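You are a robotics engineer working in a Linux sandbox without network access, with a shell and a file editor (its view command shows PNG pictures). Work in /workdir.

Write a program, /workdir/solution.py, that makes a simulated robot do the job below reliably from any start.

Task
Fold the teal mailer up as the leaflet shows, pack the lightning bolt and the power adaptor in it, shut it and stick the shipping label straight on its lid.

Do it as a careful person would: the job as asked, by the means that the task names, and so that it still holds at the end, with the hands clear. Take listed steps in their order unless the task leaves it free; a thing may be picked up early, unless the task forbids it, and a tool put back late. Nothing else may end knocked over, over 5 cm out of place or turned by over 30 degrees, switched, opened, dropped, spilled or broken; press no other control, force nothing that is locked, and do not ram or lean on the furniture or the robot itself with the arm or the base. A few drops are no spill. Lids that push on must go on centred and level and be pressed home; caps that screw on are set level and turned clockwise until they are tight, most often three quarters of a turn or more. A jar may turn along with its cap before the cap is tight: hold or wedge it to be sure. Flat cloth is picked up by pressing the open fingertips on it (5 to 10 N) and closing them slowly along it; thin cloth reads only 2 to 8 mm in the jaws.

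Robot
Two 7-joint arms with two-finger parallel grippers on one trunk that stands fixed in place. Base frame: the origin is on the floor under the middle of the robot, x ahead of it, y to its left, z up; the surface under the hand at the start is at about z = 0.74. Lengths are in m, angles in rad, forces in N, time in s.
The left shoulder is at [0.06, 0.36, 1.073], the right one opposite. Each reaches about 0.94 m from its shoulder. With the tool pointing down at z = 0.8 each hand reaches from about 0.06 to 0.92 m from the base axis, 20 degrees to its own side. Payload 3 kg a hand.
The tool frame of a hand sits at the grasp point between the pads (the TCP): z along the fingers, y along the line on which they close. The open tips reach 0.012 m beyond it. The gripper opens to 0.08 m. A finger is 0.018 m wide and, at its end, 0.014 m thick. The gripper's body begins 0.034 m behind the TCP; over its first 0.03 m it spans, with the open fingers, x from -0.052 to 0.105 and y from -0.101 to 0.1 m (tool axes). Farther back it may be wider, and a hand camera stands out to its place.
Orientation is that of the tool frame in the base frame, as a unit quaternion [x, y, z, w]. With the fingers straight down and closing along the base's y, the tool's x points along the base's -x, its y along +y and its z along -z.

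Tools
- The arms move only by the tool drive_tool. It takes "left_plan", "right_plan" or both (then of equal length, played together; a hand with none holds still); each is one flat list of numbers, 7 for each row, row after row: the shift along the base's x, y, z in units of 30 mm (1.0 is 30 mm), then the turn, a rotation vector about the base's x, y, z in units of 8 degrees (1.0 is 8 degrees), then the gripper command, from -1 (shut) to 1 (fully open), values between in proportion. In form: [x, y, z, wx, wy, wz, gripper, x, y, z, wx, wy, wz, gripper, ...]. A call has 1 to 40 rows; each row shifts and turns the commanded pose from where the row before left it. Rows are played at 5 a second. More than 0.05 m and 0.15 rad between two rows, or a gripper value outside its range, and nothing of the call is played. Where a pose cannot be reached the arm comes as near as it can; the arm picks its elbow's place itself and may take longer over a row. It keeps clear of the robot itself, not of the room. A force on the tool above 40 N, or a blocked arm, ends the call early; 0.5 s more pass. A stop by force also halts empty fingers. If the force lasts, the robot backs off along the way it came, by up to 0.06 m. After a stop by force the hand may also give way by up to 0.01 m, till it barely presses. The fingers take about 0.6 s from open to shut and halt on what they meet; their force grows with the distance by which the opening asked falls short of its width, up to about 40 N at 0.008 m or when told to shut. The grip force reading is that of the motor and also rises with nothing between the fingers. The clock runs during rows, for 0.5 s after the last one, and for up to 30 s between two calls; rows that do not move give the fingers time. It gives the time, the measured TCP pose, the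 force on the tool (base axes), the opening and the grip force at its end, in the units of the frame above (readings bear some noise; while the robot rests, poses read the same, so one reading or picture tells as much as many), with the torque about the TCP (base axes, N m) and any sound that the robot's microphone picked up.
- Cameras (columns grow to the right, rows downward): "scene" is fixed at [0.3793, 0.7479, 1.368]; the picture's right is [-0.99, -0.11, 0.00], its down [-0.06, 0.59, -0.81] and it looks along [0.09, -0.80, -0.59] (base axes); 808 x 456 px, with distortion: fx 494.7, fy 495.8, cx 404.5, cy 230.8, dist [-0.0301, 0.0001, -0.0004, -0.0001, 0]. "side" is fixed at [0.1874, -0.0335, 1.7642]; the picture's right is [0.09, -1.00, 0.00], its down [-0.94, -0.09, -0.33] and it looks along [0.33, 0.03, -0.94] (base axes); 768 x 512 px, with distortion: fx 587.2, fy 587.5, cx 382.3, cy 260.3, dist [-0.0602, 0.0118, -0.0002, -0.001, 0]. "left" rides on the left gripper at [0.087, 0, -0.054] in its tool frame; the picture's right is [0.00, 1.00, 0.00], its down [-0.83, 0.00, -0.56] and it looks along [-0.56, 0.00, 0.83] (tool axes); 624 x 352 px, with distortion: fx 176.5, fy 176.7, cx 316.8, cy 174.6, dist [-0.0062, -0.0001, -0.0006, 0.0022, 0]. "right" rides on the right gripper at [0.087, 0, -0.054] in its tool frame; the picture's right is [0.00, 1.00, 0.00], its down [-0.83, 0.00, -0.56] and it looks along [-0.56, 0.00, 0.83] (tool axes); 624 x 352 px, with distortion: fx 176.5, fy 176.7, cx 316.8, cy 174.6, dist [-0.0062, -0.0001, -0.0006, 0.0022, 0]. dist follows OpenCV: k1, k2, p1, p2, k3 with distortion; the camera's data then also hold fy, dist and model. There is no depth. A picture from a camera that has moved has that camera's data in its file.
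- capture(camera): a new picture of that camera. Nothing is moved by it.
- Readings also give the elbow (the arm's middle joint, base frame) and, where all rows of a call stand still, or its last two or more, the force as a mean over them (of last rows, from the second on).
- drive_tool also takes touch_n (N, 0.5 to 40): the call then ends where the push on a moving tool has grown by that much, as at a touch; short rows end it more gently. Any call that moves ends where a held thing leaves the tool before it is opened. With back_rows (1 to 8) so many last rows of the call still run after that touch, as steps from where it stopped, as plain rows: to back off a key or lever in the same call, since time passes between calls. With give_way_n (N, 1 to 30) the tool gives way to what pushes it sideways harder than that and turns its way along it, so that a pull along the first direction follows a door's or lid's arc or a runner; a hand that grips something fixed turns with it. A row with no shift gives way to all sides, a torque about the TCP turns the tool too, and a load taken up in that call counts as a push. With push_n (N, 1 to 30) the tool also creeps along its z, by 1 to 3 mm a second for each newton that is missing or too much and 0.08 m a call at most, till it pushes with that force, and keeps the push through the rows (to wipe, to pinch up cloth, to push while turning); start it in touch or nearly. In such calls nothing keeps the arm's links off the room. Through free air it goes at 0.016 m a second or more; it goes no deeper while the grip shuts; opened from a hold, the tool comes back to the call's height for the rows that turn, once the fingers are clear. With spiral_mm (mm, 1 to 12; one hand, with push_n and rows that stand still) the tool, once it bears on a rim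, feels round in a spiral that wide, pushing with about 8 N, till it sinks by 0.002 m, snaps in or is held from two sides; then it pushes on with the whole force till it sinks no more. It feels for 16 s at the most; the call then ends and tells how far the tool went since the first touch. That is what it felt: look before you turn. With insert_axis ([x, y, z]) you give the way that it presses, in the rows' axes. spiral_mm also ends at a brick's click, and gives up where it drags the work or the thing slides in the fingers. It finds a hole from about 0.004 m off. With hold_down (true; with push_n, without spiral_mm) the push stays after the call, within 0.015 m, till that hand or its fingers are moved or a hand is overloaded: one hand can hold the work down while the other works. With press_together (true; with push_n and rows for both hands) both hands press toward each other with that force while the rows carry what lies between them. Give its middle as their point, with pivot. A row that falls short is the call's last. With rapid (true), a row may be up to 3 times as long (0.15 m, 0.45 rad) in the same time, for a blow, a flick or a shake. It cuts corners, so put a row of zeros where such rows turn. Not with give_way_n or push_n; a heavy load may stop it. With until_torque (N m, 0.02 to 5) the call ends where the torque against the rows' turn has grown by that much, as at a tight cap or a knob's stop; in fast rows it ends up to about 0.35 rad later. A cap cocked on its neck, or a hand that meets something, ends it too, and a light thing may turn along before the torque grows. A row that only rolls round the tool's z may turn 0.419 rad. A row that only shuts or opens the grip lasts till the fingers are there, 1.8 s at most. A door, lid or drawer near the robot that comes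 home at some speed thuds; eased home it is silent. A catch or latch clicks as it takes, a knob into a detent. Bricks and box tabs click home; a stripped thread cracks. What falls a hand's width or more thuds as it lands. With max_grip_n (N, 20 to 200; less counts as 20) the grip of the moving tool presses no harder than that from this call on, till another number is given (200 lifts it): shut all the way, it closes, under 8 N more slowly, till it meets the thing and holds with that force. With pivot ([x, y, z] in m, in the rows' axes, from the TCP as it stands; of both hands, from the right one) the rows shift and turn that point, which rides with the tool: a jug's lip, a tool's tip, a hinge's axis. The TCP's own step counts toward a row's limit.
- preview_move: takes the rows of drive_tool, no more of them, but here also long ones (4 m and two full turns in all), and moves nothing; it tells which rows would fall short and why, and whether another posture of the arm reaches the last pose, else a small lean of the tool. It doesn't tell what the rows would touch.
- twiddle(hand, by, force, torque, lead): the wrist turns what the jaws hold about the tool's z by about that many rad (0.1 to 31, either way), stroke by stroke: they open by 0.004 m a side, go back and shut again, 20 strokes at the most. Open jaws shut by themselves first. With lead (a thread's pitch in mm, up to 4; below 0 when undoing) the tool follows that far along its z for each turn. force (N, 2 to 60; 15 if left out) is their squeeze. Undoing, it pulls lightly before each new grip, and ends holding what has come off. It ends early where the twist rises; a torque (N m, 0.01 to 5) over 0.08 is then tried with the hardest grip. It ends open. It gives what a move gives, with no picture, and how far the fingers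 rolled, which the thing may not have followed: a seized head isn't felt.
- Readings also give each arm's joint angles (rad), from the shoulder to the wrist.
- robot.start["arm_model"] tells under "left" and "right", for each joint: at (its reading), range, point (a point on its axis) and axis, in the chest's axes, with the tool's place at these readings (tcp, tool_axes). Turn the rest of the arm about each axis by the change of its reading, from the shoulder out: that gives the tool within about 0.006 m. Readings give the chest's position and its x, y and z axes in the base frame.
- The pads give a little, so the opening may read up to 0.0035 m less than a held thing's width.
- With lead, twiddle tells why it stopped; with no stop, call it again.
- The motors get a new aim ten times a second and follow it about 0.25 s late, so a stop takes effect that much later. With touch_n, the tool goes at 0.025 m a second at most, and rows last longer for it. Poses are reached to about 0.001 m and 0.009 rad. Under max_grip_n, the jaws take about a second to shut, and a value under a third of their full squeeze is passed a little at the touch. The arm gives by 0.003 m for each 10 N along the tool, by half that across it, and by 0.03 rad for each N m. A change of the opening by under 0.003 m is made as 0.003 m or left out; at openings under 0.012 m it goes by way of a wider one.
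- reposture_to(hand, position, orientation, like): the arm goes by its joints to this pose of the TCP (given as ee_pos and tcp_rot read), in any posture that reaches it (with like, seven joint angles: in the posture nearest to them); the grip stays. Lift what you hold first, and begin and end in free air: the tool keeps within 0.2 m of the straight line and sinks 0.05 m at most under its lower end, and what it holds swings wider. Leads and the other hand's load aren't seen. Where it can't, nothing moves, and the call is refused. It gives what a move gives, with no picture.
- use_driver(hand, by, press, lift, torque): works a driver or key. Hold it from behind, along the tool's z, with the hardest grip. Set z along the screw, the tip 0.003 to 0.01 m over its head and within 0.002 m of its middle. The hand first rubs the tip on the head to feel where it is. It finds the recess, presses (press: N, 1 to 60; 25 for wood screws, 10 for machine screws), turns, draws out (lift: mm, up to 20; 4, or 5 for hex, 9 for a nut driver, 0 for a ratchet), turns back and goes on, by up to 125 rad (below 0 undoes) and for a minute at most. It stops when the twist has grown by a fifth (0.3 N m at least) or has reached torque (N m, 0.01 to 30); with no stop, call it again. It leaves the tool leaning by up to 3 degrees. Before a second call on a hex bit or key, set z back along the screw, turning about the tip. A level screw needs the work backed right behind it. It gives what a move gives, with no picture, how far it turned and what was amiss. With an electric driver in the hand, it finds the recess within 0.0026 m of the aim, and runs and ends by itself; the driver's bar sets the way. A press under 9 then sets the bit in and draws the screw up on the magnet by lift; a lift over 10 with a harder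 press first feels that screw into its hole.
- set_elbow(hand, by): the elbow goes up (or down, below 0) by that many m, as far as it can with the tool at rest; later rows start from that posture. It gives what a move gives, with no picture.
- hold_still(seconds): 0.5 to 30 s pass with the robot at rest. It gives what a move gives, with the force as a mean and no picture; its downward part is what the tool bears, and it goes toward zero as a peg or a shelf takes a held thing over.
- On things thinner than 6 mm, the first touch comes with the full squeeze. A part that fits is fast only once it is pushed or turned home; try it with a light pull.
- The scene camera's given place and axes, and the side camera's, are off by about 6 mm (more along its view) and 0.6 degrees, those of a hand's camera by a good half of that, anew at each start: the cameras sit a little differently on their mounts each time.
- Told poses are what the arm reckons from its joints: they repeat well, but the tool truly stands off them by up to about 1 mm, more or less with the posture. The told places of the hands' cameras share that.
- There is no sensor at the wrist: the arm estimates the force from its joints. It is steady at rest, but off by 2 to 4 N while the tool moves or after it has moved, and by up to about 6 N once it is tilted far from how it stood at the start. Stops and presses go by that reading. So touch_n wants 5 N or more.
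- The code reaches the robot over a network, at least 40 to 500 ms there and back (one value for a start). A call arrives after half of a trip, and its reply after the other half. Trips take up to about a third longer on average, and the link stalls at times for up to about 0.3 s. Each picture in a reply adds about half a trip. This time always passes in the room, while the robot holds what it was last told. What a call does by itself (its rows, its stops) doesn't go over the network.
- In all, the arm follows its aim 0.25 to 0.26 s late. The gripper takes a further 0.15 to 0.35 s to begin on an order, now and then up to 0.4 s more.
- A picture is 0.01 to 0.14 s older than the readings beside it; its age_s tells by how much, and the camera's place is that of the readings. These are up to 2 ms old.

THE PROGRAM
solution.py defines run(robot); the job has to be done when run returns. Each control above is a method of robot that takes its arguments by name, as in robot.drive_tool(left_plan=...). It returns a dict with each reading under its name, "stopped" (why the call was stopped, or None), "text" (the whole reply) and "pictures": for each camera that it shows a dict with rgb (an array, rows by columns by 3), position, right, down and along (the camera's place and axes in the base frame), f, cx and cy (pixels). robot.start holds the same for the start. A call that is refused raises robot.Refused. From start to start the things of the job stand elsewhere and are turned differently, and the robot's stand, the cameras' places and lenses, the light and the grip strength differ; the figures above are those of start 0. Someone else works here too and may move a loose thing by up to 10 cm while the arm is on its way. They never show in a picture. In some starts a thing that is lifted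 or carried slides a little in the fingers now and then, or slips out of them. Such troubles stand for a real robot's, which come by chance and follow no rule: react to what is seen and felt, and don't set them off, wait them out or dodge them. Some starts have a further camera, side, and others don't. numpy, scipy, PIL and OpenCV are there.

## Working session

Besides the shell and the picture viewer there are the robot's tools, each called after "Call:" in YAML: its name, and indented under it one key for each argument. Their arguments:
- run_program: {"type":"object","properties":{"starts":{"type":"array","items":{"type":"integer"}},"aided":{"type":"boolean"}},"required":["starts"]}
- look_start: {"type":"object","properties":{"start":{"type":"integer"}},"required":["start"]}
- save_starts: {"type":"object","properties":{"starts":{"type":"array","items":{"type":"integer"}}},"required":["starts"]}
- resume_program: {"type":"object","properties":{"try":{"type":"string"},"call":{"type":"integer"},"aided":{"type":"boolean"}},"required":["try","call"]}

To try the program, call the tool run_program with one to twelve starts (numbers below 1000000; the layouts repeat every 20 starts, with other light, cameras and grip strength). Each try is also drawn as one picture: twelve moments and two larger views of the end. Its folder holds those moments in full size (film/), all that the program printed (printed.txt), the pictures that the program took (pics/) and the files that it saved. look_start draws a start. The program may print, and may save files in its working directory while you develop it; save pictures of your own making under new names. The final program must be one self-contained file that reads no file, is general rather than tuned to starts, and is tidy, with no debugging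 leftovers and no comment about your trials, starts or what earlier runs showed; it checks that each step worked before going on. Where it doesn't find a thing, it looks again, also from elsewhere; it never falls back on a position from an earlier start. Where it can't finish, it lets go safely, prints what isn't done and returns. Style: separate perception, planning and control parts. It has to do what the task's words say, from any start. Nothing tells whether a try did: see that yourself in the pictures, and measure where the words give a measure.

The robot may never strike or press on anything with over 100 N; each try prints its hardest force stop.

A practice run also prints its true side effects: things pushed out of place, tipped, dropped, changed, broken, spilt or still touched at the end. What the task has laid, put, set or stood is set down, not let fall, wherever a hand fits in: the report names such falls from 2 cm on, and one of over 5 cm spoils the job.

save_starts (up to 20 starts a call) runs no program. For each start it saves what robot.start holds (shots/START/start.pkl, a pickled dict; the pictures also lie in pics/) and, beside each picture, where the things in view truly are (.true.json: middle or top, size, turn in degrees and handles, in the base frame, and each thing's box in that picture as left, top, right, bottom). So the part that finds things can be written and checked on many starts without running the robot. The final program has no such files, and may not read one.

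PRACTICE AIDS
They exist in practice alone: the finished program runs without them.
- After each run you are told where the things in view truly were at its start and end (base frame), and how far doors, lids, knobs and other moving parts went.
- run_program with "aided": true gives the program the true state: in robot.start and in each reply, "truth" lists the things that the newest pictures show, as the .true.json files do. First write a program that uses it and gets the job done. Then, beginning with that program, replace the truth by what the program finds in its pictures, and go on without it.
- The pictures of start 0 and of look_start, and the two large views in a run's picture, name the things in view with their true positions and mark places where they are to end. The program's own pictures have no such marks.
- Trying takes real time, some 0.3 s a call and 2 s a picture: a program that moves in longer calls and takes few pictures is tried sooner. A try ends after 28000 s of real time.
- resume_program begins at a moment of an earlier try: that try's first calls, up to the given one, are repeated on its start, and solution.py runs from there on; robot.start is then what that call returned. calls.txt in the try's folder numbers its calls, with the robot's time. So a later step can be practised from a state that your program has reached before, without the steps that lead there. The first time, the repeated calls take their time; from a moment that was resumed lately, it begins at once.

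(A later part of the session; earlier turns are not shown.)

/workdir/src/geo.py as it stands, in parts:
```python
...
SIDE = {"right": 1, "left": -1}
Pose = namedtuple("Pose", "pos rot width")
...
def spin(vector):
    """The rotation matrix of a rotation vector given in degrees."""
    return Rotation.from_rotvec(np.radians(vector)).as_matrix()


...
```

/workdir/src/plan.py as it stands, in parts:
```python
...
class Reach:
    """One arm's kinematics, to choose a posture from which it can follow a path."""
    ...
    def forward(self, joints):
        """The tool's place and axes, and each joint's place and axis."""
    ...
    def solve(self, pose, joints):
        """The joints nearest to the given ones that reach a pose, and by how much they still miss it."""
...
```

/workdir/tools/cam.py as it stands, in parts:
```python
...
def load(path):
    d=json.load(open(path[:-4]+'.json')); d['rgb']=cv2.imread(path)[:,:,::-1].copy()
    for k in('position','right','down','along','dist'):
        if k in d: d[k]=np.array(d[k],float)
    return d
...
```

```bash
cd /workdir; cat tools/tl.py; for s in 16 0 10 17 12 19 2 5; do echo "=== $s"; tail -n 4 runs/069_start$s/dbg.txt | cut -c1-900 | sed 's/The tool.*reading//' ; done
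```

```text
import sys,pickle,glob,numpy as np
np.set_printoptions(precision=1,suppress=True,linewidth=200)
d=sys.argv[1] if sys.argv[1]!='-' else sorted(glob.glob('/workdir/runs/*'))[-1]
L=pickle.load(open(d+'/log.pkl','rb')); a,b=int(sys.argv[2]),int(sys.argv[3]); last=None
for i,(n,k,r) in enumerate(L):
    if 'left_ee_pos' not in r: continue
    if a<=i<=b:
        hs=[h for h in('left','right') if h+'_plan' in k or k.get('hand')==h]
        o={x:(len(v)//7 if 'plan' in x else np.array(v) if x=='like' else v) for x,v in k.items() if x not in('position','orientation','hand')}
        print(i,round(r['clock']),n[:6],*[f'{x[:6]}={v}' for x,v in o.items()],*[f"{h[0]}{(np.array(r[h+'_ee_pos'])*1000).round()} F{np.array(r[h+'_contact_force'])} w{r[h+'_grip_width']*1000:.1f} J{np.array(r[h+'_joint angles'])}" for h in hs],(r.get('stopped') or '')[:90])
=== 16
51 #31 in: r[  27.7 -128.    12.5] w0.0 F[-2.  -6.6  2.2] J[ 0.6  0.4  0.2  2.6 -0.6  0.1  1.2] l[ 0.4 19.1 17.7] w40.0 F[-5.6  2.1 21.3] J[ 1.1  0.7 -0.4  2.1  0.8  0.9 -2.8] box[0. 0. 1.] -82/0 
53 #32 in: r[  28.  -127.7   12.5] w0.0 F[ -0.1 -15.8   4.8] J[ 0.6  0.4  0.2  2.6 -0.5  0.1  1.2] l[ 0.5 19.2 17.7] w40.0 F[-4.   4.6 20.2] J[ 1.1  0.7 -0.4  2.1  0.8  0.9 -2.8] box[ 1. -0.  1.] -82/0 
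56 #33 top: r[  28.8 -116.2   48.6] w0.0 F[  0.4 -11.7   0.9] J[ 0.5  0.3  0.3  2.7 -0.4  0.2  1.1] l[ 0.9 19.6 17.6] w40.0 F[-2.   7.4 19. ] J[ 1.1  0.7 -0.4  2.1  0.8  0.9 -2.8] box[1. 1. 1.] -82/0 f=33
58 #34 TROUBLE the right hand fell short of its poseleft_joint angles: [1.061, 0.654, -0.387, 2.058, 0.801, 0.876, -2.752] | right_joint angles: [0.564, 0.286, 0.274, 2.714, -0.475, 0.171, 1.159] | right joints allow a turn about the tool's z of: [2.094, -5.411]: l[ 1.  19.4 17.6] w40.0 F[-1.9  7.  19.1] J[ 1.1  0.7 -0.4  2.1  0.8  0.9 -2.8] r[  28.6 -142.7   40.6] w0.0 F[ 0.5 -1.   1.8] J[ 0.6  0.3  0.3  2.7 -0.5  0.2  1.2] box[1. 1. 1.] -82/0 f=11
=== 0
56 #43 carry left (60, 0) [-0.7  1.5  1.7  1.6 -1.   1.6 -2.9]:
82 #52 carried: l[-61.4 -96.9  26.9] w2.7 F[ 2.   0.4 -1.9] J[-1.7  0.7  2.6  2.8 -1.3  0.9  0.2] box[-2. -2. -2.] -90/17 f=33
100 #59 125: l[-61.6 -97.7  26.4] w2.7 F[ 0.3 -3.5 -4.5] J[-1.7  0.7  2.6  2.8 -1.3  0.9  0.2] r[115.8 -21.2 114.8] w2.7 F[0.3 4.1 2. ] J[ 0.7 -0.2 -0.5  2.6  1.6  1.3 -2.7] box[-2. -2. -2.] -91/16 f=35 l=7
112 #64 TROUBLE the left hand fell short of its poseleft_joint angles: [-1.988, 0.648, 2.683, 3.033, -1.37, 0.675, 0.272] | left hand out of reach, approached as far as the arm can: row 7 (row 7: the arm would meet the robot's body; short by 0.01 m and 0.0 rad) | right_joint angles: [0.091, -0.716, -0.403, 2.651, -0.281, 1.183, -1.684] | left joints allow a turn about the tool's z of: [0.0, -1.745]: l[-126.8 -115.1  -77.9] w2.7 F[ 0.7 -1.  -1.3] J[-2.   0.6  2.7  3.  -1.4  0.7  0.3] r[500.2 -89.1  59. ] w0.0 F[ 0.7 -1.5  2.6] J[ 0.1 -0.7 -0.4  2.7 -0.3  1.2 -1.7] box[ -68.  -21. -112.] -90/20 b=58 f=35 l=2
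=== 10
6 #9 site [400. 120. 740.] edge 200:
6 #9 ==== 0 clear box [324.   5. 740.] -91.0: l[-185.1   -3.7  330.4] w0.0 F[ 1.3 -0.6  0.6] J[ 0.7 -0.9 -0.2  2.9  0.2  1.  -1.2] r[185.6   2.3 330.5] w0.0 F[ 1.  -0.4  0.5] J[ 0.8 -0.9 -0.4  2.9  0.   0.9 -1. ] box[0. 0. 1.] -91/0 
6 #9 lightning bolt to [580. 400. 740.] -90.0:
9 #10 TROUBLE the left hand fell short of its poseleft_joint angles: [-1.009, -1.719, 1.178, 3.035, 1.292, 1.794, -1.937] | left hand out of reach, approached as far as the arm can: row 7 (row 7: joint 2, 4 at its end (1 is at the shoulder); short by 0.018 m and 0.0 rad) | right_joint angles: [0.808, -0.927, -0.368, 2.885, 0.038, 0.941, -1.042] | left joints allow a turn about the tool's z of: [1.571, -4.014]: l[-342.   -19.2  210.2] w69.5 F[ 1.7 -0.2 -0.2] J[-1.  -1.7  1.2  3.   1.3  1.8 -1.9] r[186.    3.  330.3] w0.0 F[-0.5 -1.3  1.9] J[ 0.8 -0.9 -0.4  2.9  0.   0.9 -1. ] box[0. 0. 1.] -91/0 
=== 17
176 #95 over: l[-29.7 -18.1  47.2] w0.0 F[-0.4 -5.4  4.8] J[-1.4 -0.9  1.9  2.6  1.5  0.8 -0.7] r[201.2   2.1  14.7] w79.8 F[-1.   0.3 17.7] J[ 0.7  0.6  0.1  2.2 -0.1  0.4 -0.7] box[-1.  9.  1.] -92/0 b=79 f=140 lfe=-8 l=2 rfe=-8 t=-15
189 #105 ==== 4 left side box [448. 240. 740.] -92.0: l[-184.7  -13.5  330. ] w0.0 F[-0.1  0.8  1.1] J[ 0.4 -0.6 -0.7  2.5  0.   1.1 -1.8] r[185.6   0.2 330.1] w0.0 F[ 2.4 -0.2  0.1] J[ 0.6 -0.1  0.1  2.2  0.4  0.7 -1.1] box[0. 0. 1.] -92/0 b=79 f=80 l=2 t=-15
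195 #110 holding: r[ 64.4 -60.4  53. ] w3.0 F[1.1 0.7 1.6] J[ 0.8  0.7  0.3  2.1  0.7 -0.  -1.3] box[1. 1. 2.] -92/0 b=76 f=85 t=-15
197 #111 TROUBLE the left hand fell short of its poseleft_joint angles: [0.63, -0.787, -1.126, 3.032, -1.004, 0.824, -1.124] | left hand out of reach, approached as far as the arm can: row 5 (row 5: the arm would meet the robot's body; short by 0.013 m and 0.017 rad) | right_joint angles: [0.819, 0.654, 0.288, 2.101, 0.703, -0.038, -1.253] | left joints allow a turn about the tool's z of: [0.0, -3.142]: l[-160.2 -121.3  150.8] w80.0 F[-0.2  0.1  0. ] J[ 0.6 -0.8 -1.1  3.  -1.   0.8 -1.1] r[ 64.3 -60.4  53.1] w3.0 F[ 2.5  1.  -0.4] J[ 0.8  0.7  0.3  2.1  0.7 -0.  -1.3] box[1. 1. 2.] -92/0 b=74 f=85 t=-15
=== 12
157 #84 holding: r[ 65.2 -60.6  54.4] w2.9 F[-0.4  0.1 -0.2] J[ 1.5  0.5 -0.7  2.4  1.8  0.5 -2.4] box[0. 0. 2.] -89/0 b=78 f=85 lbe=-3 l=4 rbe=-3
166 #86 dwell: l[-66.8 -75.6  50.5] w80.0 F[-0.6  3.3 -1.2] J[ 0.7  0.3 -0.   2.6 -0.   0.3 -0.9] box[-0. -1.  2.] -89/0 b=76 f=85 lbe=-3 lfe=144 l=4 rbe=-3
178 #88 dwell: l[-112.4   32.    44.6] w79.7 F[-0.1  0.2 -1.7] J[ 0.4  0.7  0.2  1.8  2.6 -0.5 -1.9] box[1. 1. 2.] -89/0 b=70 f=85 lbe=152 lfe=82 l=4 rbe=-3
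182 #90 TROUBLE the left hand fell short of its poseleft_joint angles: [0.215, 0.613, 0.375, 1.864, 2.716, -0.574, -2.257] | left hand out of reach, approached as far as the arm can: row 4 (row 4: joint 6 at its end (1 is at the shoulder); short by 0.013 m and 0.087 rad) | right_joint angles: [1.452, 0.471, -0.689, 2.44, 1.754, 0.529, -2.402] | left joints allow a turn about the tool's z of: [1.396, -4.363]: l[-118.    29.8   94.2] w47.4 F[ 1.3 -0.  -1. ] J[ 0.2  0.6  0.4  1.9  2.7 -0.6 -2.3] r[ 65.5 -60.5  54.6] w2.9 F[-0.1 -1.1 -0.9] J[ 1.5  0.5 -0.7  2.4  1.8  0.5 -2.4] box[ 1. -0.  2.] -89/0 b=70 f=85 lbe=87 lfe=82 l=4 rbe=-3
=== 19
624 #306 at label: r[363.8 118.2  94.9] w54.2 F[-2.  -0.5  2.2] J[ 2.1 -0.6 -2.2  2.4 -2.8  0.5  0.8] box[0. 0. 1.] -89/0 b=91 f=90 lbe=90 lfe=90 li=92 lo=90 lt=87 lw=95 l=92 rbe=90 rfe=90 ri=91 ro=90 rt=89 rw=89 t=88
641 #313 laid: r[ 22.1 -38.6  91.5] w0.3 F[-2.5 -0.4  2.3] J[ 2.8 -0.8 -1.9  2.5 -2.2  1.3  0.8] box[0. 0. 1.] -89/0 b=91 f=90 lbe=90 lfe=90 li=92 lo=90 lt=87 lw=95 l=92 rbe=90 rfe=90 ri=91 ro=90 rt=89 rw=89 t=88
648 #315 pinned: r[ 22.5 -37.9  90.9] w0.3 F[-2.4  1.1 -0.7] J[ 2.8 -0.8 -1.9  2.5 -2.2  1.3  0.8] l[22.6 27.  79.4] w0.0 F[-3.1 -2.9 10.5] J[ 0.7  0.5 -0.   2.   0.3  0.8 -2.6] box[0. 0. 1.] -89/0 b=91 f=90 lbe=90 lfe=90 li=93 lo=90 lt=87 lw=95 l=92 rbe=90 rfe=90 ri=91 ro=90 rt=89 rw=89 t=88
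655 #317 TROUBLE the right hand fell short of its poseleft_joint angles: [0.73, 0.504, -0.047, 2.042, 0.265, 0.812, -2.642] | right_joint angles: [2.503, -0.747, -1.557, 2.738, -1.99, 1.332, 0.778] | right hand out of reach, approached as far as the arm can: row 3 (row 3: the arm would meet the other arm; short by 0.04 m and 0.0 rad) | right joints allow a turn about the tool's z of: [0.0, 0.0] | stops so far: 1, the hardest at 40 N: l[22.8 27.2 79.4] w0.0 F[-1.8 -3.1  9.9] J[ 0.7  0.5 -0.   2.   0.3  0.8 -2.6] r[ 58.2 -93.  151.7] w10.1 F[-2.4 -1.1  0.5] J[ 2.5 -0.7 -1.6  2.7 -2.   1.3  0.8] box[0. 1. 2.] -89/0 b=91 f=90 lbe=90 lfe=90 li=93 lo=90 lt=87 lw=95 l=92 rbe=90 rfe=90 ri=91 ro=90 rt=89 rw=89 t=88
=== 2
22 #18 power adaptor to [520. 360. 740.] 0.0:
32 #22 gripped: l[-34.2 456.   22.8] w37.7 F[ 0.4  0.1 -0.7] J[-1.2 -0.9  1.9  2.9  1.7  1.  -3.1] box[0. 0. 1.] 17/0 
51 #34 ==== 1 front box [ 487. -149.  740.] 17.0: l[ 54.1 177.2 329.5] w0.0 F[-1.  -2.4 -1.6] J[ 0.8 -0.1 -0.2  2.3  0.4  0.8 -1.3] r[ -53.4 -177.1  330.5] w0.0 F[ 2.3 -0.5  1.9] J[ 0.5 -0.4 -0.5  2.5  0.2  1.  -1.7] box[0. 0. 1.] 17/0 
61 #40 TROUBLE a move was stopped: stopped in row 2 (right hand): the force on the tool passed its limit at 40 N (the readings are from after the stop); thleft_joint angles: [0.675, 0.677, 0.243, 2.121, 0.646, -0.066, -0.922] | right_joint angles: [0.494, 0.499, -0.211, 2.346, 0.332, 0.326, -1.883] | right joints allow a turn about the tool's z of: [4.363, -2.793] | stops so far: 1, the hardest at 40 N | stopped in row 2 (right hand): the force on the tool passed its limit at 40 N (the readings are from after the stop); the commanded pose is now the measured one: l[ 0.5 51.2 34.9] w40.0 F[-1.   0.6 -1.1] J[ 0.7  0.7  0.2  2.1  0.6 -0.1 -0.9] r[  28.7 -107.8   24.8] w9.9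 F[ 0.8 -1.6  1.3] J[ 0.5  0.5 -0.2  2.3  0.3  0.3 -1.9] box[0. 0. 2.] 17/0 
=== 5
42 #29 in: l[ -28.5 -126.4   12.4] w0.0 F[-1.8 -9.8  2.9] J[ 0.6  0.5  0.1  2.4 -0.1  0.2  0.3] r[-1.  20.6 17.1] w40.4 F[ 5.   3.3 19. ] J[ 0.6  0.8 -0.1  1.8  0.6  0.8 -2.4] box[-2.  1.  1.] -116/0 f=7
44 #30 in: l[ -28.5 -126.3   12.4] w0.0 F[ -0.8 -13.3   4. ] J[ 0.6  0.5  0.1  2.4 -0.1  0.2  0.3] r[-1.  20.6 17.1] w40.4 F[ 5.6  4.9 18.8] J[ 0.6  0.8 -0.1  1.8  0.6  0.8 -2.4] box[-2.  1.  1.] -116/0 f=7
46 #31 top: l[ -28.7 -108.1   52. ] w0.0 F[ 0.5 -4.7 -1.7] J[ 0.5  0.4  0.1  2.4 -0.1  0.4  0.3] r[-1.4 20.8 17.1] w40.4 F[ 5.   4.9 18.7] J[ 0.6  0.8 -0.1  1.8  0.6  0.8 -2.4] box[-2.  1.  1.] -117/0 f=46
52 #33 TROUBLE the left hand fell short of its poseleft_joint angles: [0.679, 0.452, -0.079, 2.398, -0.222, 0.037, 0.379] | left hand out of reach, approached as far as the arm can: row 21 (row 21: the arm would meet the other arm; short by 0.004 m and 0.0 rad) | right_joint angles: [0.578, 0.761, -0.054, 1.789, 0.571, 0.848, -2.412] | left joints allow a turn about the tool's z of: [0.698, -0.873] | stops so far: 2, the hardest at 40 N: l[-28.3 -62.7  58.7] w0.1 F[-0.9 -4.1 -1. ] J[ 0.7  0.5 -0.1  2.4 -0.2  0.   0.4] r[-1.6 20.6 17. ] w40.4 F[ 4.2  4.5 19. ] J[ 0.6  0.8 -0.1  1.8  0.6  0.8 -2.4] box[-2.  1.  1.] -117/0 f=97
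```

```bash
cd /workdir && python3 - <<'E'
import pickle,numpy as np
np.set_printoptions(precision=3,suppress=True,linewidth=200)
L=pickle.load(open('runs/069_start16/log.pkl','rb'))
for i in (32,): print(L[i][2]['text'][-900:])
s=pickle.load(open('shots/16/start.pkl','rb'))
m=s['arm_model']['left']
for k in m: print(k,np.array(m[k]).tolist())
print([pickle.load(open(f'shots/{i}/start.pkl','rb'))['chest position'] for i in range(20)])
import glob,re,collections
C=collections.Counter()
for d in glob.glob('runs/069*'):
    L=pickle.load(open(d+'/log.pkl','rb'))
    for i,(n,k,r) in enumerate(L):
        for l in r.get('text','').split('\n'):
            if 'out of reach' in l or 'stopped' in l: print(d[-7:],i,l[:200])
E
```

```text
0038, 0.7576]
left_tcp_rot: [0.967, 0.155, -0.2, 0.034]
left_contact_force: [7.1, 3.0, 19.0]
left_moment: [0.18, 0.06, 0.3]
left_grip_width: 0.04
left_grip_force: 0.2
left_joint angles: [1.061, 0.654, -0.387, 2.058, 0.801, 0.876, -2.752]
left_elbow: [0.2111, 0.1551, 1.277]
right_ee_pos: [0.3119, -0.0427, 0.7886]
right_tcp_rot: [-0.071, 0.997, -0.003, -0.003]
right_contact_force: [-11.5, -2.0, 0.9]
right_moment: [0.19, -0.06, -0.04]
right_grip_width: 0.0
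right_grip_force: 32.6
right_joint angles: [0.475, 0.29, 0.333, 2.663, -0.414, 0.232, 1.058]
right_elbow: [0.194, -0.261, 1.354]
right hand out of reach, approached as far as the arm can: row 10 (row 10: the arm would meet the other arm; short by 0.004 m and 0.0 rad)
right joints allow a turn about the tool's z of: [2.094, -2.094]
chest position: [-0.0003, 0.0, 1.0732]
chest axes: [[1.0, 0.0, 0.0004], [0.0, 1.0, 0.0], [-0.0004, 0.0, 1.0]]
at [0.07802, 0.08482, 0.04381, 2.0443, -0.00436, 1.01247, 0.12339]
range [[-2.86234, 2.86234], [-1.72788, 1.72788], [-2.86234, 2.86234], [0.10472, 3.03687], [-2.86234, 2.86234], [-0.57596, 3.12414], [-3.64774, 2.07694]]
point [[0.06, 0.36, 0.0], [0.06, 0.36, 0.0], [0.0867, 0.3579, 0.3149], [0.1683, 0.3479, 0.3079], [0.5349, 0.3026, 0.1745], [0.5349, 0.3026, 0.1745], [0.6222, 0.2918, 0.0675]]
axis [[0.0, 0.0, -1.0], [0.0779, 0.997, 0.0], [-0.0844, 0.0066, -0.9964], [0.1213, 0.9926, -0.0037], [-0.8417, 0.1048, 0.5297], [0.1236, 0.9923, 0.0], [-0.0001, 0.0, 1.0]]
slides [False, False, False, False, False, False, False]
tcp [0.6222, 0.2918, -0.0325]
tool_axes [[-1.0, 0.0006, -0.0001], [0.0006, 1.0, 0.0], [0.0001, 0.0, -1.0]]
[[0.0, 0.0, 1.0731], [-0.0002, -0.0002, 1.0732], [0.0001, -0.0001, 1.073], [-0.0, -0.0, 1.073], [-0.0001, -0.0001, 1.073], [0.0001, 0.0, 1.0732], [0.0002, 0.0001, 1.0729], [0.0001, -0.0001, 1.073], [0.0002, 0.0002, 1.073], [0.0, 0.0, 1.0731], [-0.0001, -0.0001, 1.0731], [-0.0, -0.0, 1.0731], [-0.0, 0.0001, 1.0731], [-0.0002, 0.0003, 1.073], [-0.0002, 0.0001, 1.073], [0.0001, -0.0, 1.0728], [0.0001, 0.0, 1.0732], [0.0002, 0.0, 1.0732], [-0.0001, -0.0, 1.0731], [-0.0002, -0.0, 1.073]]
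start19 27 stopped in row 8 (right hand): the force on the tool changed by as much as was asked; the commanded pose now lies on the row's line, as far along as the tool got
start19 76 stopped in row 2 (left hand): the force on the tool passed its limit at 40 N (the readings are from after the stop); the commanded pose is now the measured one
start19 316 right hand out of reach, approached as far as the arm can: row 3 (row 3: the arm would meet the other arm; short by 0.04 m and 0.0 rad)
_start2 38 stopped in row 9 (right hand): the force on the tool changed by as much as was asked; the commanded pose now lies on the row's line, as far along as the tool got
_start2 39 stopped in row 2 (right hand): the force on the tool passed its limit at 40 N (the readings are from after the stop); the commanded pose is now the measured one
_start5 13 stopped in row 7 (left hand): the force on the tool changed by as much as was asked; the commanded pose now lies on the row's line, as far along as the tool got
_start5 19 left hand out of reach, approached as far as the arm can: row 11 (row 11: the arm would meet the other arm; short by 0.004 m and 0.0 rad)
_start5 21 stopped in row 16 (left hand): the force on the tool passed its limit at 40 N (the readings are from after the stop); the commanded pose is now the measured one
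_start5 25 stopped in row 4 (right hand): the force on the tool passed its limit at 40 N (the readings are from after the stop); the commanded pose is now the measured one
_start5 30 left hand out of reach, approached as far as the arm can: row 11 (row 11: the arm would meet the other arm; short by 0.003 m and 0.0 rad)
_start5 32 left hand out of reach, approached as far as the arm can: row 21 (row 21: the arm would meet the other arm; short by 0.004 m and 0.0 rad)
start12 13 stopped in row 9 (left hand): the force on the tool changed by as much as was asked; the commanded pose now lies on the row's line, as far along as the tool got
start12 89 left hand out of reach, approached as far as the arm can: row 4 (row 4: joint 6 at its end (1 is at the shoulder); short by 0.013 m and 0.087 rad)
start17 38 stopped in row 8 (right hand): the force on the tool changed by as much as was asked; the commanded pose now lies on the row's line, as far along as the tool got
start17 43 right hand out of reach, approached as far as the arm can: row 12 (row 12: the arm would meet the other arm; short by 0.004 m and 0.0 rad)
start17 45 right hand out of reach, approached as far as the arm can: row 22 (row 22: the arm would meet the other arm; short by 0.005 m and 0.0 rad)
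start17 110 left hand out of reach, approached as far as the arm can: row 5 (row 5: the arm would meet the robot's body; short by 0.013 m and 0.017 rad)
start16 27 stopped in row 7 (right hand): the force on the tool changed by as much as was asked; the commanded pose now lies on the row's line, as far along as the tool got
start16 32 right hand out of reach, approached as far as the arm can: row 10 (row 10: the arm would meet the other arm; short by 0.004 m and 0.0 rad)
_start0 27 stopped in row 9 (left hand): the force on the tool changed by as much as was asked; the commanded pose now lies on the row's line, as far along as the tool got
_start0 63 left hand out of reach, approached as far as the arm can: row 7 (row 7: the arm would meet the robot's body; short by 0.01 m and 0.0 rad)
start10 9 left hand out of reach, approached as far as the arm can: row 7 (row 7: joint 2, 4 at its end (1 is at the shoulder); short by 0.018 m and 0.0 rad)
```

View /workdir/runs/069_start19/film.png

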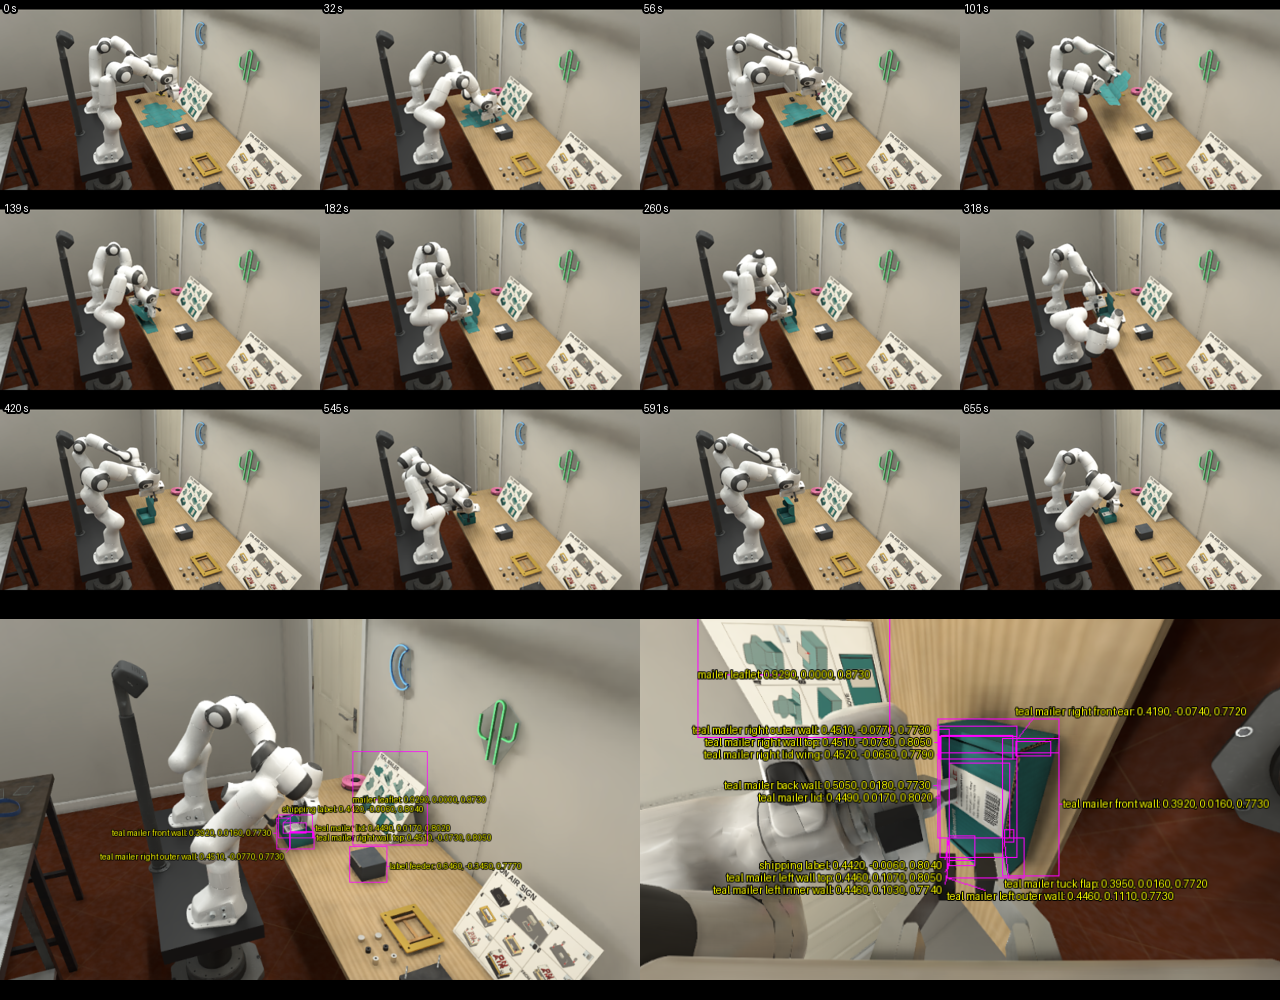

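```bash
cd /workdir && cat tools/chk.py | head -40; cat > /tmp/sid.py <<'E'
import sys,pickle,glob,numpy as np
for f in('geo','card','plan'): exec(open(f'/workdir/src/{f}.py').read())
np.set_printoptions(precision=2,suppress=True,linewidth=200)
st=pickle.load(open('/workdir/shots/16/start.pkl','rb'))
R={h:Reach(st,h) for h in SIDE}
data=[]
for d in sorted(glob.glob('/workdir/runs/069*')):
    L=pickle.load(open(d+'/log.pkl','rb')); prev=None
    for i,(n,k,r) in enumerate(L):
        if 'left_ee_pos' not in r: continue
        if prev and n=='drive_tool' and not r['stopped'] and 'out of reach' not in r['text'] and 'push_n' not in k:
            for h in SIDE:
                if h+'_plan' in k:
                    rows=np.array(k[h+'_plan']).reshape(-1,7); q0=np.array(prev[h+'_joint angles']); q1=np.array(r[h+'_joint angles'])
                    if np.abs(q1-q0).max()>0.15: data.append((d[-7:],i,h,q0,q1,rows))
        prev=r
pickle.dump(data,open('/tmp/sid.pkl','wb')); print(len(data))
def jac(Rh,q):
    pos,rot,pts,ax=Rh.forward(q); return pos,rot,np.vstack([np.cross(ax,(pos-pts)/300).T,ax.T])
def sim(h,q,rows):
    Rh=R[h]; pos,rot,_=jac(Rh,q)
    for r in rows:
        for _ in range(2):
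            pos=pos+r[:3]*15; rot=spin(r[3:6]*4)@rot
            q,m=Rh.solve(Pose(pos,rot,0),q)
    return q
for d,i,h,q0,q1,rows in data[::6]:
    q=sim(h,q0,rows); print(d,i,h[0],len(rows),q0,q1,(q1-q))
E
python3 /tmp/sid.py
```

```text
import sys,numpy as np,cv2
from scipy.spatial import cKDTree
exec(open('/workdir/src/geo.py').read()); exec(open('/workdir/src/card.py').read())
def boxpts(lo,hi,s=5):
    g=[np.linspace(a,b,max(2,int(np.ceil((b-a)/s))+1)) for a,b in zip(lo,hi)]
    P=np.stack(np.meshgrid(*g,indexing='ij'),-1).reshape(-1,3)
    return P[((P==lo)|(P==hi)).any(1)]
def handparts(w):
    f=np.vstack([boxpts((-8.7,w/2,-5),(8.7,w/2+14,12.2),3),boxpts((-10.5,w/2+1,-34),(10.5,w/2+24,-8),4)]); 
    t=np.radians(np.arange(0,360,10)); cyl=np.array([[45*np.cos(a),45*np.sin(a),z] for a in t for z in np.arange(-105,-290,-8)])
    return {'finger':np.vstack([f,f*[1,-1,1]]),'body':np.vstack([boxpts((-20,-101,-50),(20,101,-34)),boxpts((-32,-101,-100),(32,101,-55))]),
      'block':boxpts((-52,-18,-80),(-30,18,-44)),'cam':np.vstack([boxpts((75,-18,-84),(110,18,-47)),boxpts((30,-8,-84),(75,8,-68))]),
      'link':np.vstack([cyl,boxpts((-25,-90,-155),(25,90,-115),8)])}
def cloud(p): return {k:v@p.rot.T+p.pos for k,v in handparts(p.width).items()}
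def panel_dist(P,name,placed):
    rot,sh=placed[name]; Q=(P-sh)@rot; poly=np.array(PANELS[name].outline,float)
    a=poly; b=np.roll(poly,-1,0); e=b-a; q=Q[:,None,:2]-a
    t=np.clip((q*e).sum(-1)/(e*e).sum(-1),0,1); d=np.linalg.norm(q-t[...,None]*e,axis=-1).min(1)
    y=Q[:,1:2]; x=Q[:,0:1]
    with np.errstate(all='ignore'): ins=(((a[:,1]>y)!=(b[:,1]>y))&(x<a[:,0]+(y-a[:,1])*e[:,0]/e[:,1])).sum(1)%2==1
    d[ins]=0
    return np.hypot(d,Q[:,2]-MID)-MID
def check(label,poses,angles,lim=12,shift=(0,0,0)):
    placed={k:(r,s+np.array(shift)) for k,(r,s) in fold(angles).items()}; C=[cloud(p) for p in poses]; out=[]
    for i,c in enumerate(C):
        for k,P in c.items():
            if P[:,2].min()<lim and k!='finger': out.append(f'{i}{k}/table {P[:,2].min():.0f}')
            for n in PANELS:
                d=panel_dist(P,n,placed).min()
                if d<(lim if k!='finger' else 4): out.append(f'{i}{k}/{n} {d:.0f}')
    if len(C)==2:
        best=min((cKDTree(P).query(Q)[0].min(),k,l) for k,P in C[0].items() for l,Q in C[1].items())
        out.append(f'HH {best[1]}-{best[2]} {best[0]:.0f}')
    print(label,'; '.join(out))
def draw(views,path='/workdir/view/m.png',cols=3,az=-60,el=25,sc=1.0):
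    ims=[]
    for poses,angles in views:
        row=[]
        for A,E in ((az,el),):
            r=np.array([-sin(A),cos(A),0]); f=-np.array([cos(A)*cos(E),sin(A)*cos(E),sin(E)]); u=np.cross(r,f)
310
_start0 1 r 4 [ 0.36 -0.07  0.08  2.4   0.01  0.81  0.43] [ 0.34 -0.63  0.03  2.62  0.02  1.15  0.35] [-0.   -0.01  0.    0.    0.   -0.01 -0.01]
_start0 13 l 4 [ 0.16  0.34  0.16  2.71  0.98  0.02 -1.67] [ 0.41 -0.16 -0.27  2.87  0.12  0.36 -0.96] [-0.02  0.    0.02 -0.    0.01 -0.   -0.01]
_start0 26 r 3 [ 0.78  0.36 -0.04  2.33  0.    0.03  0.04] [ 0.76  0.63 -0.03  2.26  0.01 -0.17  0.04] [-0.  0. -0. -0. -0. -0. -0.]
_start0 38 r 9 [ 0.79  0.04 -0.07  2.43 -0.03  0.26  0.05] [ 0.69 -0.1  -0.29  2.24  0.42  0.89 -1.42] [-0.02  0.    0.02 -0.    0.    0.    0.  ]
_start0 51 l 23 [-1.32  0.9   1.83  2.45 -0.86  0.63 -1.7 ] [-1.66  0.66  2.56  2.75 -1.26  0.94  0.17] [ 0.26  0.07 -0.22 -0.01 -0.1   0.14  0.05]
_start0 62 r 14 [ 0.49  0.18 -0.65  2.13  1.55  1.76 -1.57] [ 0.09 -0.72 -0.41  2.65 -0.28  1.18 -1.69] [ 0.03 -0.   -0.03 -0.01 -0.01  0.   -0.  ]
start12 1 l 4 [ 0.07 -0.35  0.1   2.53  0.04  0.96  0.15] [ 0.17 -0.64  0.19  2.62  0.12  1.16  0.27] [ 0. -0.  0.  0. -0. -0.  0.]
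start12 12 l 3 [ 0.46  0.69 -0.06  1.57  0.05  0.87 -1.59] [ 0.11  0.95  0.37  1.51 -0.45  0.76 -1.31] [-0.35  0.05  0.42 -0.02 -0.51  0.05  0.28]
start12 29 r 9 [ 0.53  0.13 -0.35  1.95  0.49  1.05 -1.63] [ 0.15 -0.74 -0.46  2.66 -0.33  1.19 -1.65] [ 0.02 -0.01 -0.02  0.   -0.01 -0.    0.01]
start12 41 r 7 [ 0.36  0.46 -0.57  1.98  1.62  1.85 -0.54] [ 0.47  0.63 -0.41  1.96  1.82  1.69 -0.67] [-0.01 -0.    0.01  0.01 -0.   -0.01 -0.01]
start12 51 l 2 [-1.71 -0.51  2.33  2.5  -1.4  -0.1   0.58] [-1.74 -0.08  2.42  2.69 -1.15  0.21  0.23] [ 0.05 -0.01 -0.05  0.   -0.01 -0.01  0.01]
start12 64 r 16 [ 0.43  0.48 -0.2   1.56  0.1   1.11 -2.94] [ 0.52  0.81  0.    1.53  0.27  1.27 -2.76] [-0. -0.  0.  0.  0.  0.  0.]
start12 74 r 9 [ 0.7  -0.36 -0.12  2.61 -0.06  0.89 -0.16] [ 0.87 -0.38 -0.53  2.48  0.22  0.87 -1.35] [-0.02  0.01  0.01 -0.    0.01  0.01 -0.01]
start12 88 l 7 [ 0.4   0.71  0.22  1.83  2.65 -0.52 -1.94] [ 1.14  0.42 -0.58  2.38  2.46  0.13 -1.73] [ 0.08  0.02 -0.07  0.02 -0.09  0.03  0.11]
start16 11 l 5 [ 0.6   0.25 -0.4   2.41  0.38  0.56 -2.19] [ 0.5   0.51 -0.26  2.34  0.62  0.4  -2.38] [ 0.01  0.   -0.01  0.    0.01  0.   -0.01]
start16 23 l 15 [ 0.82 -0.58 -0.48  2.64  0.12  0.88 -1.25] [ 1.1   0.46 -0.52  2.02  0.63  1.09 -2.63] [ 0.01  0.01 -0.02 -0.    0.01  0.01 -0.01]
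start17 6 l 14 [ 0.12 -0.64  0.23  2.61  0.15  1.16  0.24] [ 0.49 -0.54 -0.35  2.62  0.24  0.97 -1.52] [ 0. -0. -0.  0. -0. -0.  0.]
start17 18 l 12 [ 0.25  0.43 -0.56  2.09  0.5   0.72 -1.75] [-1.35 -1.11  1.51  3.02  1.57  1.14 -1.71] [-1.82 -0.64  2.71 -0.02  2.63  0.74 -1.58]
start17 34 r 11 [ 0.81 -0.39 -0.32  2.53  0.29  0.81 -1.25] [ 0.64  0.13  0.17  2.51 -0.04  0.5   0.13] [-0.02 -0.    0.02  0.    0.   -0.01 -0.  ]
start17 48 l 7 [ 0.66  0.51 -0.1   2.29  0.92  0.59 -2.51] [ 0.61  0.04 -0.24  2.25  0.47  1.04 -2.16] [-0.05  0.    0.06  0.01  0.01 -0.01 -0.01]
start17 61 r 36 [-0.81  1.37  1.17  2.51 -2.42  0.91 -0.25] [-0.99  0.92  2.13  2.63 -1.5   1.4   0.3 ] [-0.   -0.01  0.   -0.    0.01 -0.   -0.01]
start17 72 l 14 [ 0.27  0.18 -0.52  2.11  1.48  1.81 -1.57] [-0.05 -0.28 -0.74  2.27 -0.22  1.09 -2.24] [ 0.01 -0.   -0.01 -0.   -0.    0.    0.01]
start17 83 l 13 [ 0.18 -0.48 -0.46  2.52  0.17  1.15 -1.87] [ 0.31  0.32 -0.47  1.83  0.17  1.02 -3.36] [-0.02 -0.    0.02 -0.   -0.01  0.   -0.  ]
start17 93 l 19 [-1.01 -0.8   1.79  2.9   1.54  0.78 -0.65] [-1.38 -0.89  1.92  2.64  1.47  0.83 -0.71] [ 0.    0.02 -0.    0.01 -0.01 -0.01  0.  ]
start17 108 r 5 [ 0.83  0.36  0.26  2.31  0.74  0.06 -1.23] [ 0.82  0.65  0.29  2.1   0.7  -0.04 -1.25] [-0.01 -0.    0.    0.   -0.02 -0.    0.02]
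start19 11 l 4 [-0.07  0.    0.11  2.8  -0.25  0.27  0.92] [ 0.12  0.35 -0.16  2.71 -0.65  0.    1.26] [ 0.    0.    0.    0.    0.02 -0.   -0.02]
start19 23 l 7 [-0.1   0.02  0.39  2.08  0.44  0.97 -1.53] [ 0.14  0.47  0.43  2.13  0.35  0.29 -1.1 ] [-0.    0.    0.   -0.    0.01  0.01 -0.01]
start19 36 l 7 [ 0.25  0.8   0.37  1.97  0.3   0.11 -1.09] [ 0.05  0.2   0.47  2.17  0.42  0.53 -1.11] [-0.03  0.01  0.04  0.01 -0.01 -0.02  0.  ]
start19 49 r 40 [-0.72  1.45  1.2   1.75 -1.07  0.84 -2.52] [-1.52  0.56  2.1   2.56 -1.2   0.46 -0.64] [-0.01 -0.01  0.01  0.    0.01 -0.01 -0.01]
start19 60 l 4 [-0.13  0.21  0.17  2.16  1.58  1.52 -1.65] [-0.27  0.16  0.06  2.11  1.42  1.73 -1.57] [-0. -0. -0.  0. -0.  0.  0.]
start19 72 r 13 [ 0.34 -0.48  0.    2.61  0.45  0.94 -1.48] [ 0.33  0.32 -0.05  1.79  0.02  1.03 -2.87] [-0.01 -0.    0.01 -0.    0.    0.   -0.  ]
start19 82 r 40 [ 0.44  0.67  0.15  1.82  0.2   1.11 -2.7 ] [ 0.48  0.29  0.37  2.61 -0.38  0.28  1.19] [ 0.   -0.   -0.   -0.    0.01  0.   -0.  ]
start19 96 r 5 [ 1.38 -0.05 -0.57  2.77  1.42  0.22 -2.18] [ 1.36  0.36 -0.5   2.53  1.88  0.4  -2.51] [-0.02 -0.01  0.02  0.   -0.01 -0.01  0.  ]
start19 107 l 7 [-0.84  1.25  1.26  2.54 -2.1   1.22  1.86] [-1.35  1.24  1.52  2.64 -1.62  1.2   1.34] [-0.    0.   -0.01  0.01 -0.02 -0.01  0.01]
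start19 115 l 35 [-1.25  1.34  1.27  2.61 -1.55  0.71  1.27] [-0.81  1.2   1.26  2.4  -1.53  1.07  1.52] [-0.01 -0.01  0.02  0.01  0.01 -0.01 -0.01]
start19 141 l 5 [ 1.17 -0.08 -0.36  2.81  1.5   0.21 -2.23] [ 1.17  0.31 -0.33  2.56  1.95  0.34 -2.61] [-0.02 -0.    0.02  0.   -0.01 -0.    0.  ]
start19 152 l 7 [ 1.16  0.31 -0.33  2.56  1.94  0.35 -2.6 ] [ 1.02  0.26 -0.42  2.68  2.08  0.76 -2.91] [-0.   -0.    0.01 -0.   -0.   -0.02  0.01]
start19 179 l 6 [ 1.15  0.3  -0.31  2.56  1.94  0.34 -2.6 ] [ 0.51 -0.56 -0.23  2.98  0.56  0.56 -1.73] [-0.04  0.01  0.04 -0.01  0.04  0.01 -0.03]
start19 192 l 15 [ 0.15  0.53 -0.21  1.87  0.22  0.66 -0.47] [ 1.4   0.07 -0.58  2.6  -0.04  0.38  0.57] [ 0.83  0.01 -0.81  0.    0.14 -0.01 -0.09]
start19 208 l 4 [ 0.17  0.34 -0.11  2.25  0.28  0.56 -1.75] [ 0.12  0.56 -0.04  2.2   0.35  0.39 -1.81] [-0.01  0.    0.01 -0.   -0.01  0.    0.01]
start19 218 l 16 [ 0.37 -0.27  0.17  3.   -0.02  0.31  0.57] [ 0.9  -0.6  -0.57  2.63  0.07  0.88 -1.24] [-0. -0.  0. -0.  0. -0. -0.]
start19 234 l 11 [ 1.21  0.28 -0.89  2.68  2.12  1.56 -0.92] [ 1.05 -0.1  -1.19  2.64  1.39  1.37  0.17] [ 0.01 -0.   -0.01  0.   -0.    0.    0.  ]
start19 247 l 4 [ 2.05  0.42 -2.06  2.73  1.3   1.25 -2.49] [ 2.19  0.74 -2.38  2.63  1.18  1.63 -2.25] [-0.    0.01  0.    0.    0.    0.   -0.  ]
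start19 263 r 15 [ 2.15  0.7  -1.32  2.59  2.59  0.49 -1.94] [ 2.06  0.61 -1.44  2.65  2.07  0.98 -2.25] [ 0.   -0.01 -0.   -0.01 -0.02 -0.02  0.01]
start19 277 l 37 [ 0.47 -0.49 -0.15  2.62  0.37  0.91 -1.46] [ 0.45  0.38 -0.24  2.47  1.8   1.4   0.33] [-0.01  0.    0.01 -0.   -0.    0.    0.01]
start19 287 r 16 [ 0.46 -0.49 -0.13  2.61  0.38  0.91 -1.45] [ 0.65  0.49 -0.02  1.74  0.33  1.43 -1.11] [ 0.01  0.   -0.01 -0.    0.    0.01 -0.01]
start19 302 r 2 [ 1.31 -0.15 -1.34  2.56 -2.85  0.26  1.16] [ 1.88 -0.4  -1.97  2.56 -2.83  0.48  0.93] [-0.05 -0.04  0.04  0.    0.02  0.01 -0.06]
start19 313 l 23 [ 0.45 -0.5  -0.17  2.62  0.36  0.93 -1.47] [ 0.73  0.49 -0.05  2.05  0.27  0.82 -2.64] [-0.01 -0.    0.01  0.   -0.01 -0.    0.  ]
_start2 11 l 5 [ 0.31  0.13 -0.11  2.62  0.24  0.31 -0.81] [ 0.18  0.43  0.06  2.54  0.42  0.08 -0.97] [-0.   -0.    0.    0.   -0.01 -0.    0.01]
_start2 22 l 4 [-1.16 -0.92  1.94  2.86  1.73  0.95 -3.07] [-0.72 -0.99  1.29  2.98  1.24  1.15 -2.81] [-0.01 -0.02  0.01 -0.    0.01  0.02 -0.  ]
_start2 37 r 3 [ 0.61  0.21 -0.35  2.4   0.14  0.54 -1.72] [ 0.52  0.51 -0.22  2.35  0.35  0.3  -1.86] [ 0.01 -0.   -0.01  0.    0.01 -0.   -0.01]
_start5 9 r 13 [ 0.54 -0.16 -0.29  2.29  0.41  0.95 -1.56] [ 0.58  0.57 -0.13  1.76  0.5   1.08 -2.35] [-0.01 -0.    0.01  0.   -0.01 -0.    0.01]
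```

```bash
cd /workdir && cat > tools/arm.py <<'E'
import sys,pickle,glob,numpy as np
from scipy.spatial.distance import cdist
def spheres(Rh,q,hand,width=0):
    pos,rot,P,A=Rh.forward(q); S=[]; N=[]
    w=P[4]; fore=A[4]*np.sign(A[4]@(P[3]-w)); j6=A[5]*(-1 if hand=='left' else 1)*SGN[hand]
    def add(n,c,r): S.append([*c,r]); N.append(n)
    for t in(-55,0,55): add('elbow',P[3]+t*A[3],60)
    for t in(.2,.4,.6,.8,1): add('upper',P[0]+(P[2]-P[0])*t,62)
    for d,o,r in((370,0,58),(320,0,58),(270,0,58),(220,15,58),(170,50,48),(120,75,42),(60,85,42),(0,85,46)): add('fore',w+fore*d+j6*o,r)
    z=rot[:,2]; f=P[6]; top=f-107*z
    for t in(-15,25): add('l6',w+j6*t,48)
    add('l6',(w+top)/2,48)
    for d in(-10,25,60,90): add('l7',top+d*z,45)
    for y in(-80,-40,0,40,80):
        add('palm',pos+rot@(0,y,-55),22); add('palm',pos+rot@(0,y*.95,-80),30)
    for c,r in(((92,0,-65),24),((55,0,-76),14),((-38,0,-62),20)): add('cam',pos+rot@c,r)
    for s in(-1,1):
        add('fing',pos+rot@(0,s*(width/2+7),3),10); add('fing',pos+rot@(0,s*(width/2+12),-20),14)
    return np.array(S),N
SGN={'left':1,'right':1}
def apart(R,ql,qr,wl=0,wr=0):
    a,na=spheres(R['left'],ql,'left',wl); b,nb=spheres(R['right'],qr,'right',wr)
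    D=cdist(a[:,:3],b[:,:3])-a[:,3:]-b[:,3]; i,j=np.unravel_index(D.argmin(),D.shape); return D[i,j],na[i]+'-'+nb[j]
if __name__=='__main__':
    for f in('geo','card','plan'): exec(open(f'/workdir/src/{f}.py').read())
    np.set_printoptions(precision=2,suppress=True,linewidth=200)
    st=pickle.load(open('/workdir/shots/16/start.pkl','rb')); R={h:Reach(st,h) for h in SIDE}
    print({h:R[h].axes[5] for h in R})
    for d in sorted(glob.glob('/workdir/runs/06[3-9]*')):
        try: L=pickle.load(open(d+'/log.pkl','rb'))
        except Exception: continue
        out=[]
        for i,(n,k,r) in enumerate(L):
            if 'left_ee_pos' not in r: continue
            g,nm=apart(R,np.array(r['left_joint angles']),np.array(r['right_joint angles']),r['left_grip_width']*1000,r['right_grip_width']*1000)
            ref='other arm' in r.get('text','')
            if ref or g<42: out.append(f"{i}{'!' if ref else ''}:{g:.0f}{nm}")
        print(d[-11:],*out[:14])
E
python3 tools/arm.py
```

```text
{'right': array([-0.28,  0.96, -0.  ]), 'left': array([0.12, 0.99, 0.  ])}
063_start16
064_start16
065_start16
066_start16 9:31fore-l7 12:42fore-l7 13:42fore-l7 16:23fore-l7 22:21fore-l7
067_start16 9:38fore-l7 16:41fore-l7 17:40fore-l7 18!:9fore-l7 19:36fore-l7 20:12fore-l7 21:13fore-l7 22:12fore-l7
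/068_start0
068_start10
068_start12 9:8fore-fore 12:6fore-fore 13:8fore-fore 14:35fore-fore 15:11fore-fore 16:13fore-fore 17:14fore-fore 18:9fore-fore 19:31fore-fore 20:4fore-fore 21:4fore-fore 22:9fore-fore
068_start17
068_start19 23:33fore-fore 26:23fore-fore 27:23fore-fore 29:29fore-fore 30:24fore-fore 31:23fore-fore 32:16fore-fore 33:37fore-fore 34:24cam-cam 35:24cam-cam 36:19fore-fore
/068_start4 32:40l7-fore 35:38l7-fore 36:40l7-fore 38:40l7-fore 39:32l7-fore 40:29l7-fore 41!:11l7-fore 42:37l7-fore 43!:12l7-fore 44:11l7-fore 45:19l7-fore
/069_start0 23:31fore-l7 26:19fore-l7 27:18fore-l7 29:28fore-l7 30:20fore-l7 31:18fore-l7 32:22fore-l7 34:24cam-cam 35:24cam-cam 36:25fore-l7
069_start10
069_start12 9:8fore-fore 12:6fore-fore 13:9fore-fore 14:34fore-fore 15:12fore-fore 16:10fore-fore 17:12fore-fore 18:8fore-fore 19:31fore-fore 20:6fore-fore 21:6fore-fore 22:11fore-fore 84:23l7-fore 85:24l7-fore
069_start16 23:36fore-l7 32!:15fore-l7
069_start17 34:42fore-l7 37:41fore-l7 40:41fore-l7 41:35fore-l7 42:35fore-l7 43!:16fore-l7 45!:13fore-l7 46:13fore-l7 47:23fore-l7 92:39fore-fore 93:25fore-fore 94:24fore-fore 95:37fore-fore
069_start19 23:34fore-fore 26:22fore-fore 27:24fore-fore 29:27fore-fore 30:23fore-fore 31:19fore-fore 32:38fore-fore 33:23cam-cam 34:23cam-cam 35:18fore-fore 98:23l7-fore 99:23l7-fore 105:37palm-cam 106:37palm-cam
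/069_start2 37:29l7-fore 38:25l7-fore 39:39l7-fore
/069_start5 9:40l7-fore 12:39l7-fore 13:41l7-fore 15:39l7-fore 16:32l7-fore 17:29l7-fore 18:28l7-fore 19!:10l7-fore 20:38l7-fore 21:40l7-fore 24:39l7-fore 25:37l7-fore 26:40l7-fore 27:34l7-fore
```

```bash
cd /workdir && cat > /tmp/cal.py <<'E'
import sys; sys.path.insert(0,'/workdir/tools')
import arm; from arm import *
for f in('geo','card','plan'): exec(open(f'/workdir/src/{f}.py').read())
st=pickle.load(open('/workdir/shots/16/start.pkl','rb')); R={h:Reach(st,h) for h in SIDE}
D=[]
for d in sorted(glob.glob('/workdir/runs/0[2-6]*')):
    try: L=pickle.load(open(d+'/log.pkl','rb'))
    except Exception: continue
    for i,e in enumerate(L):
        r=e[-1]
        if isinstance(r,dict) and 'left_joint angles' in r: D.append((d[-11:],i,np.array(r['left_joint angles']),np.array(r['right_joint angles']),r['left_grip_width']*1000,r['right_grip_width']*1000,'other arm' in r.get('text','')))
print(len(D))
for sl in(1,-1):
  for sr in(1,-1):
    arm.SGN.update(left=sl,right=sr)
    G=[(apart(R,*x[2:6]),x) for x in D]
    print(sl,sr,'refused',[f'{g:.0f}{n}' for (g,n),x in G if x[6]])
    seen={}
    for (g,n),x in G:
        if not x[6] and g<30: seen[n]=min(seen.get(n,99),round(g))
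    print('   passed',seen)
E
python3 /tmp/cal.py
```

```text
1359
1 1 refused ['6fore-l7', '9fore-l7', '11l7-fore', '12l7-fore', '15fore-l7', '16fore-l7', '13fore-l7', '9fore-palm', '10l7-fore', '12l7-fore', '15l7-fore']
   passed {'fore-l7': 7, 'cam-cam': 23, 'fore-fore': -15, 'elbow-fore': 1, 'l6-fore': 4, 'fore-l6': 23, 'l7-fore': 11, 'cam-palm': 8}
1 -1 refused ['6fore-l7', '9fore-l7', '50cam-cam', '28cam-cam', '15fore-l7', '16fore-l7', '13fore-l7', '9fore-palm', '47cam-cam', '49cam-cam', '30cam-cam']
   passed {'fore-l7': 7, 'fore-fore': -41, 'cam-cam': 22}
-1 1 refused ['33cam-cam', '47l6-l7', '11l7-fore', '12l7-fore', '49l6-l7', '53cam-cam', '29cam-cam', '47l6-palm', '10l7-fore', '12l7-fore', '15l7-fore']
   passed {'cam-cam': 22, 'fore-fore': -48, 'elbow-fore': 1, 'l7-fore': 11, 'cam-palm': 8}
-1 -1 refused ['33cam-cam', '47l6-l7', '50cam-cam', '28cam-cam', '49l6-l7', '53cam-cam', '29cam-cam', '47l6-palm', '47cam-cam', '49cam-cam', '30cam-cam']
   passed {'cam-cam': 22, 'fore-fore': -15, 'fore-l6': 18, 'l6-fore': 19, 'cam-palm': 8}
```

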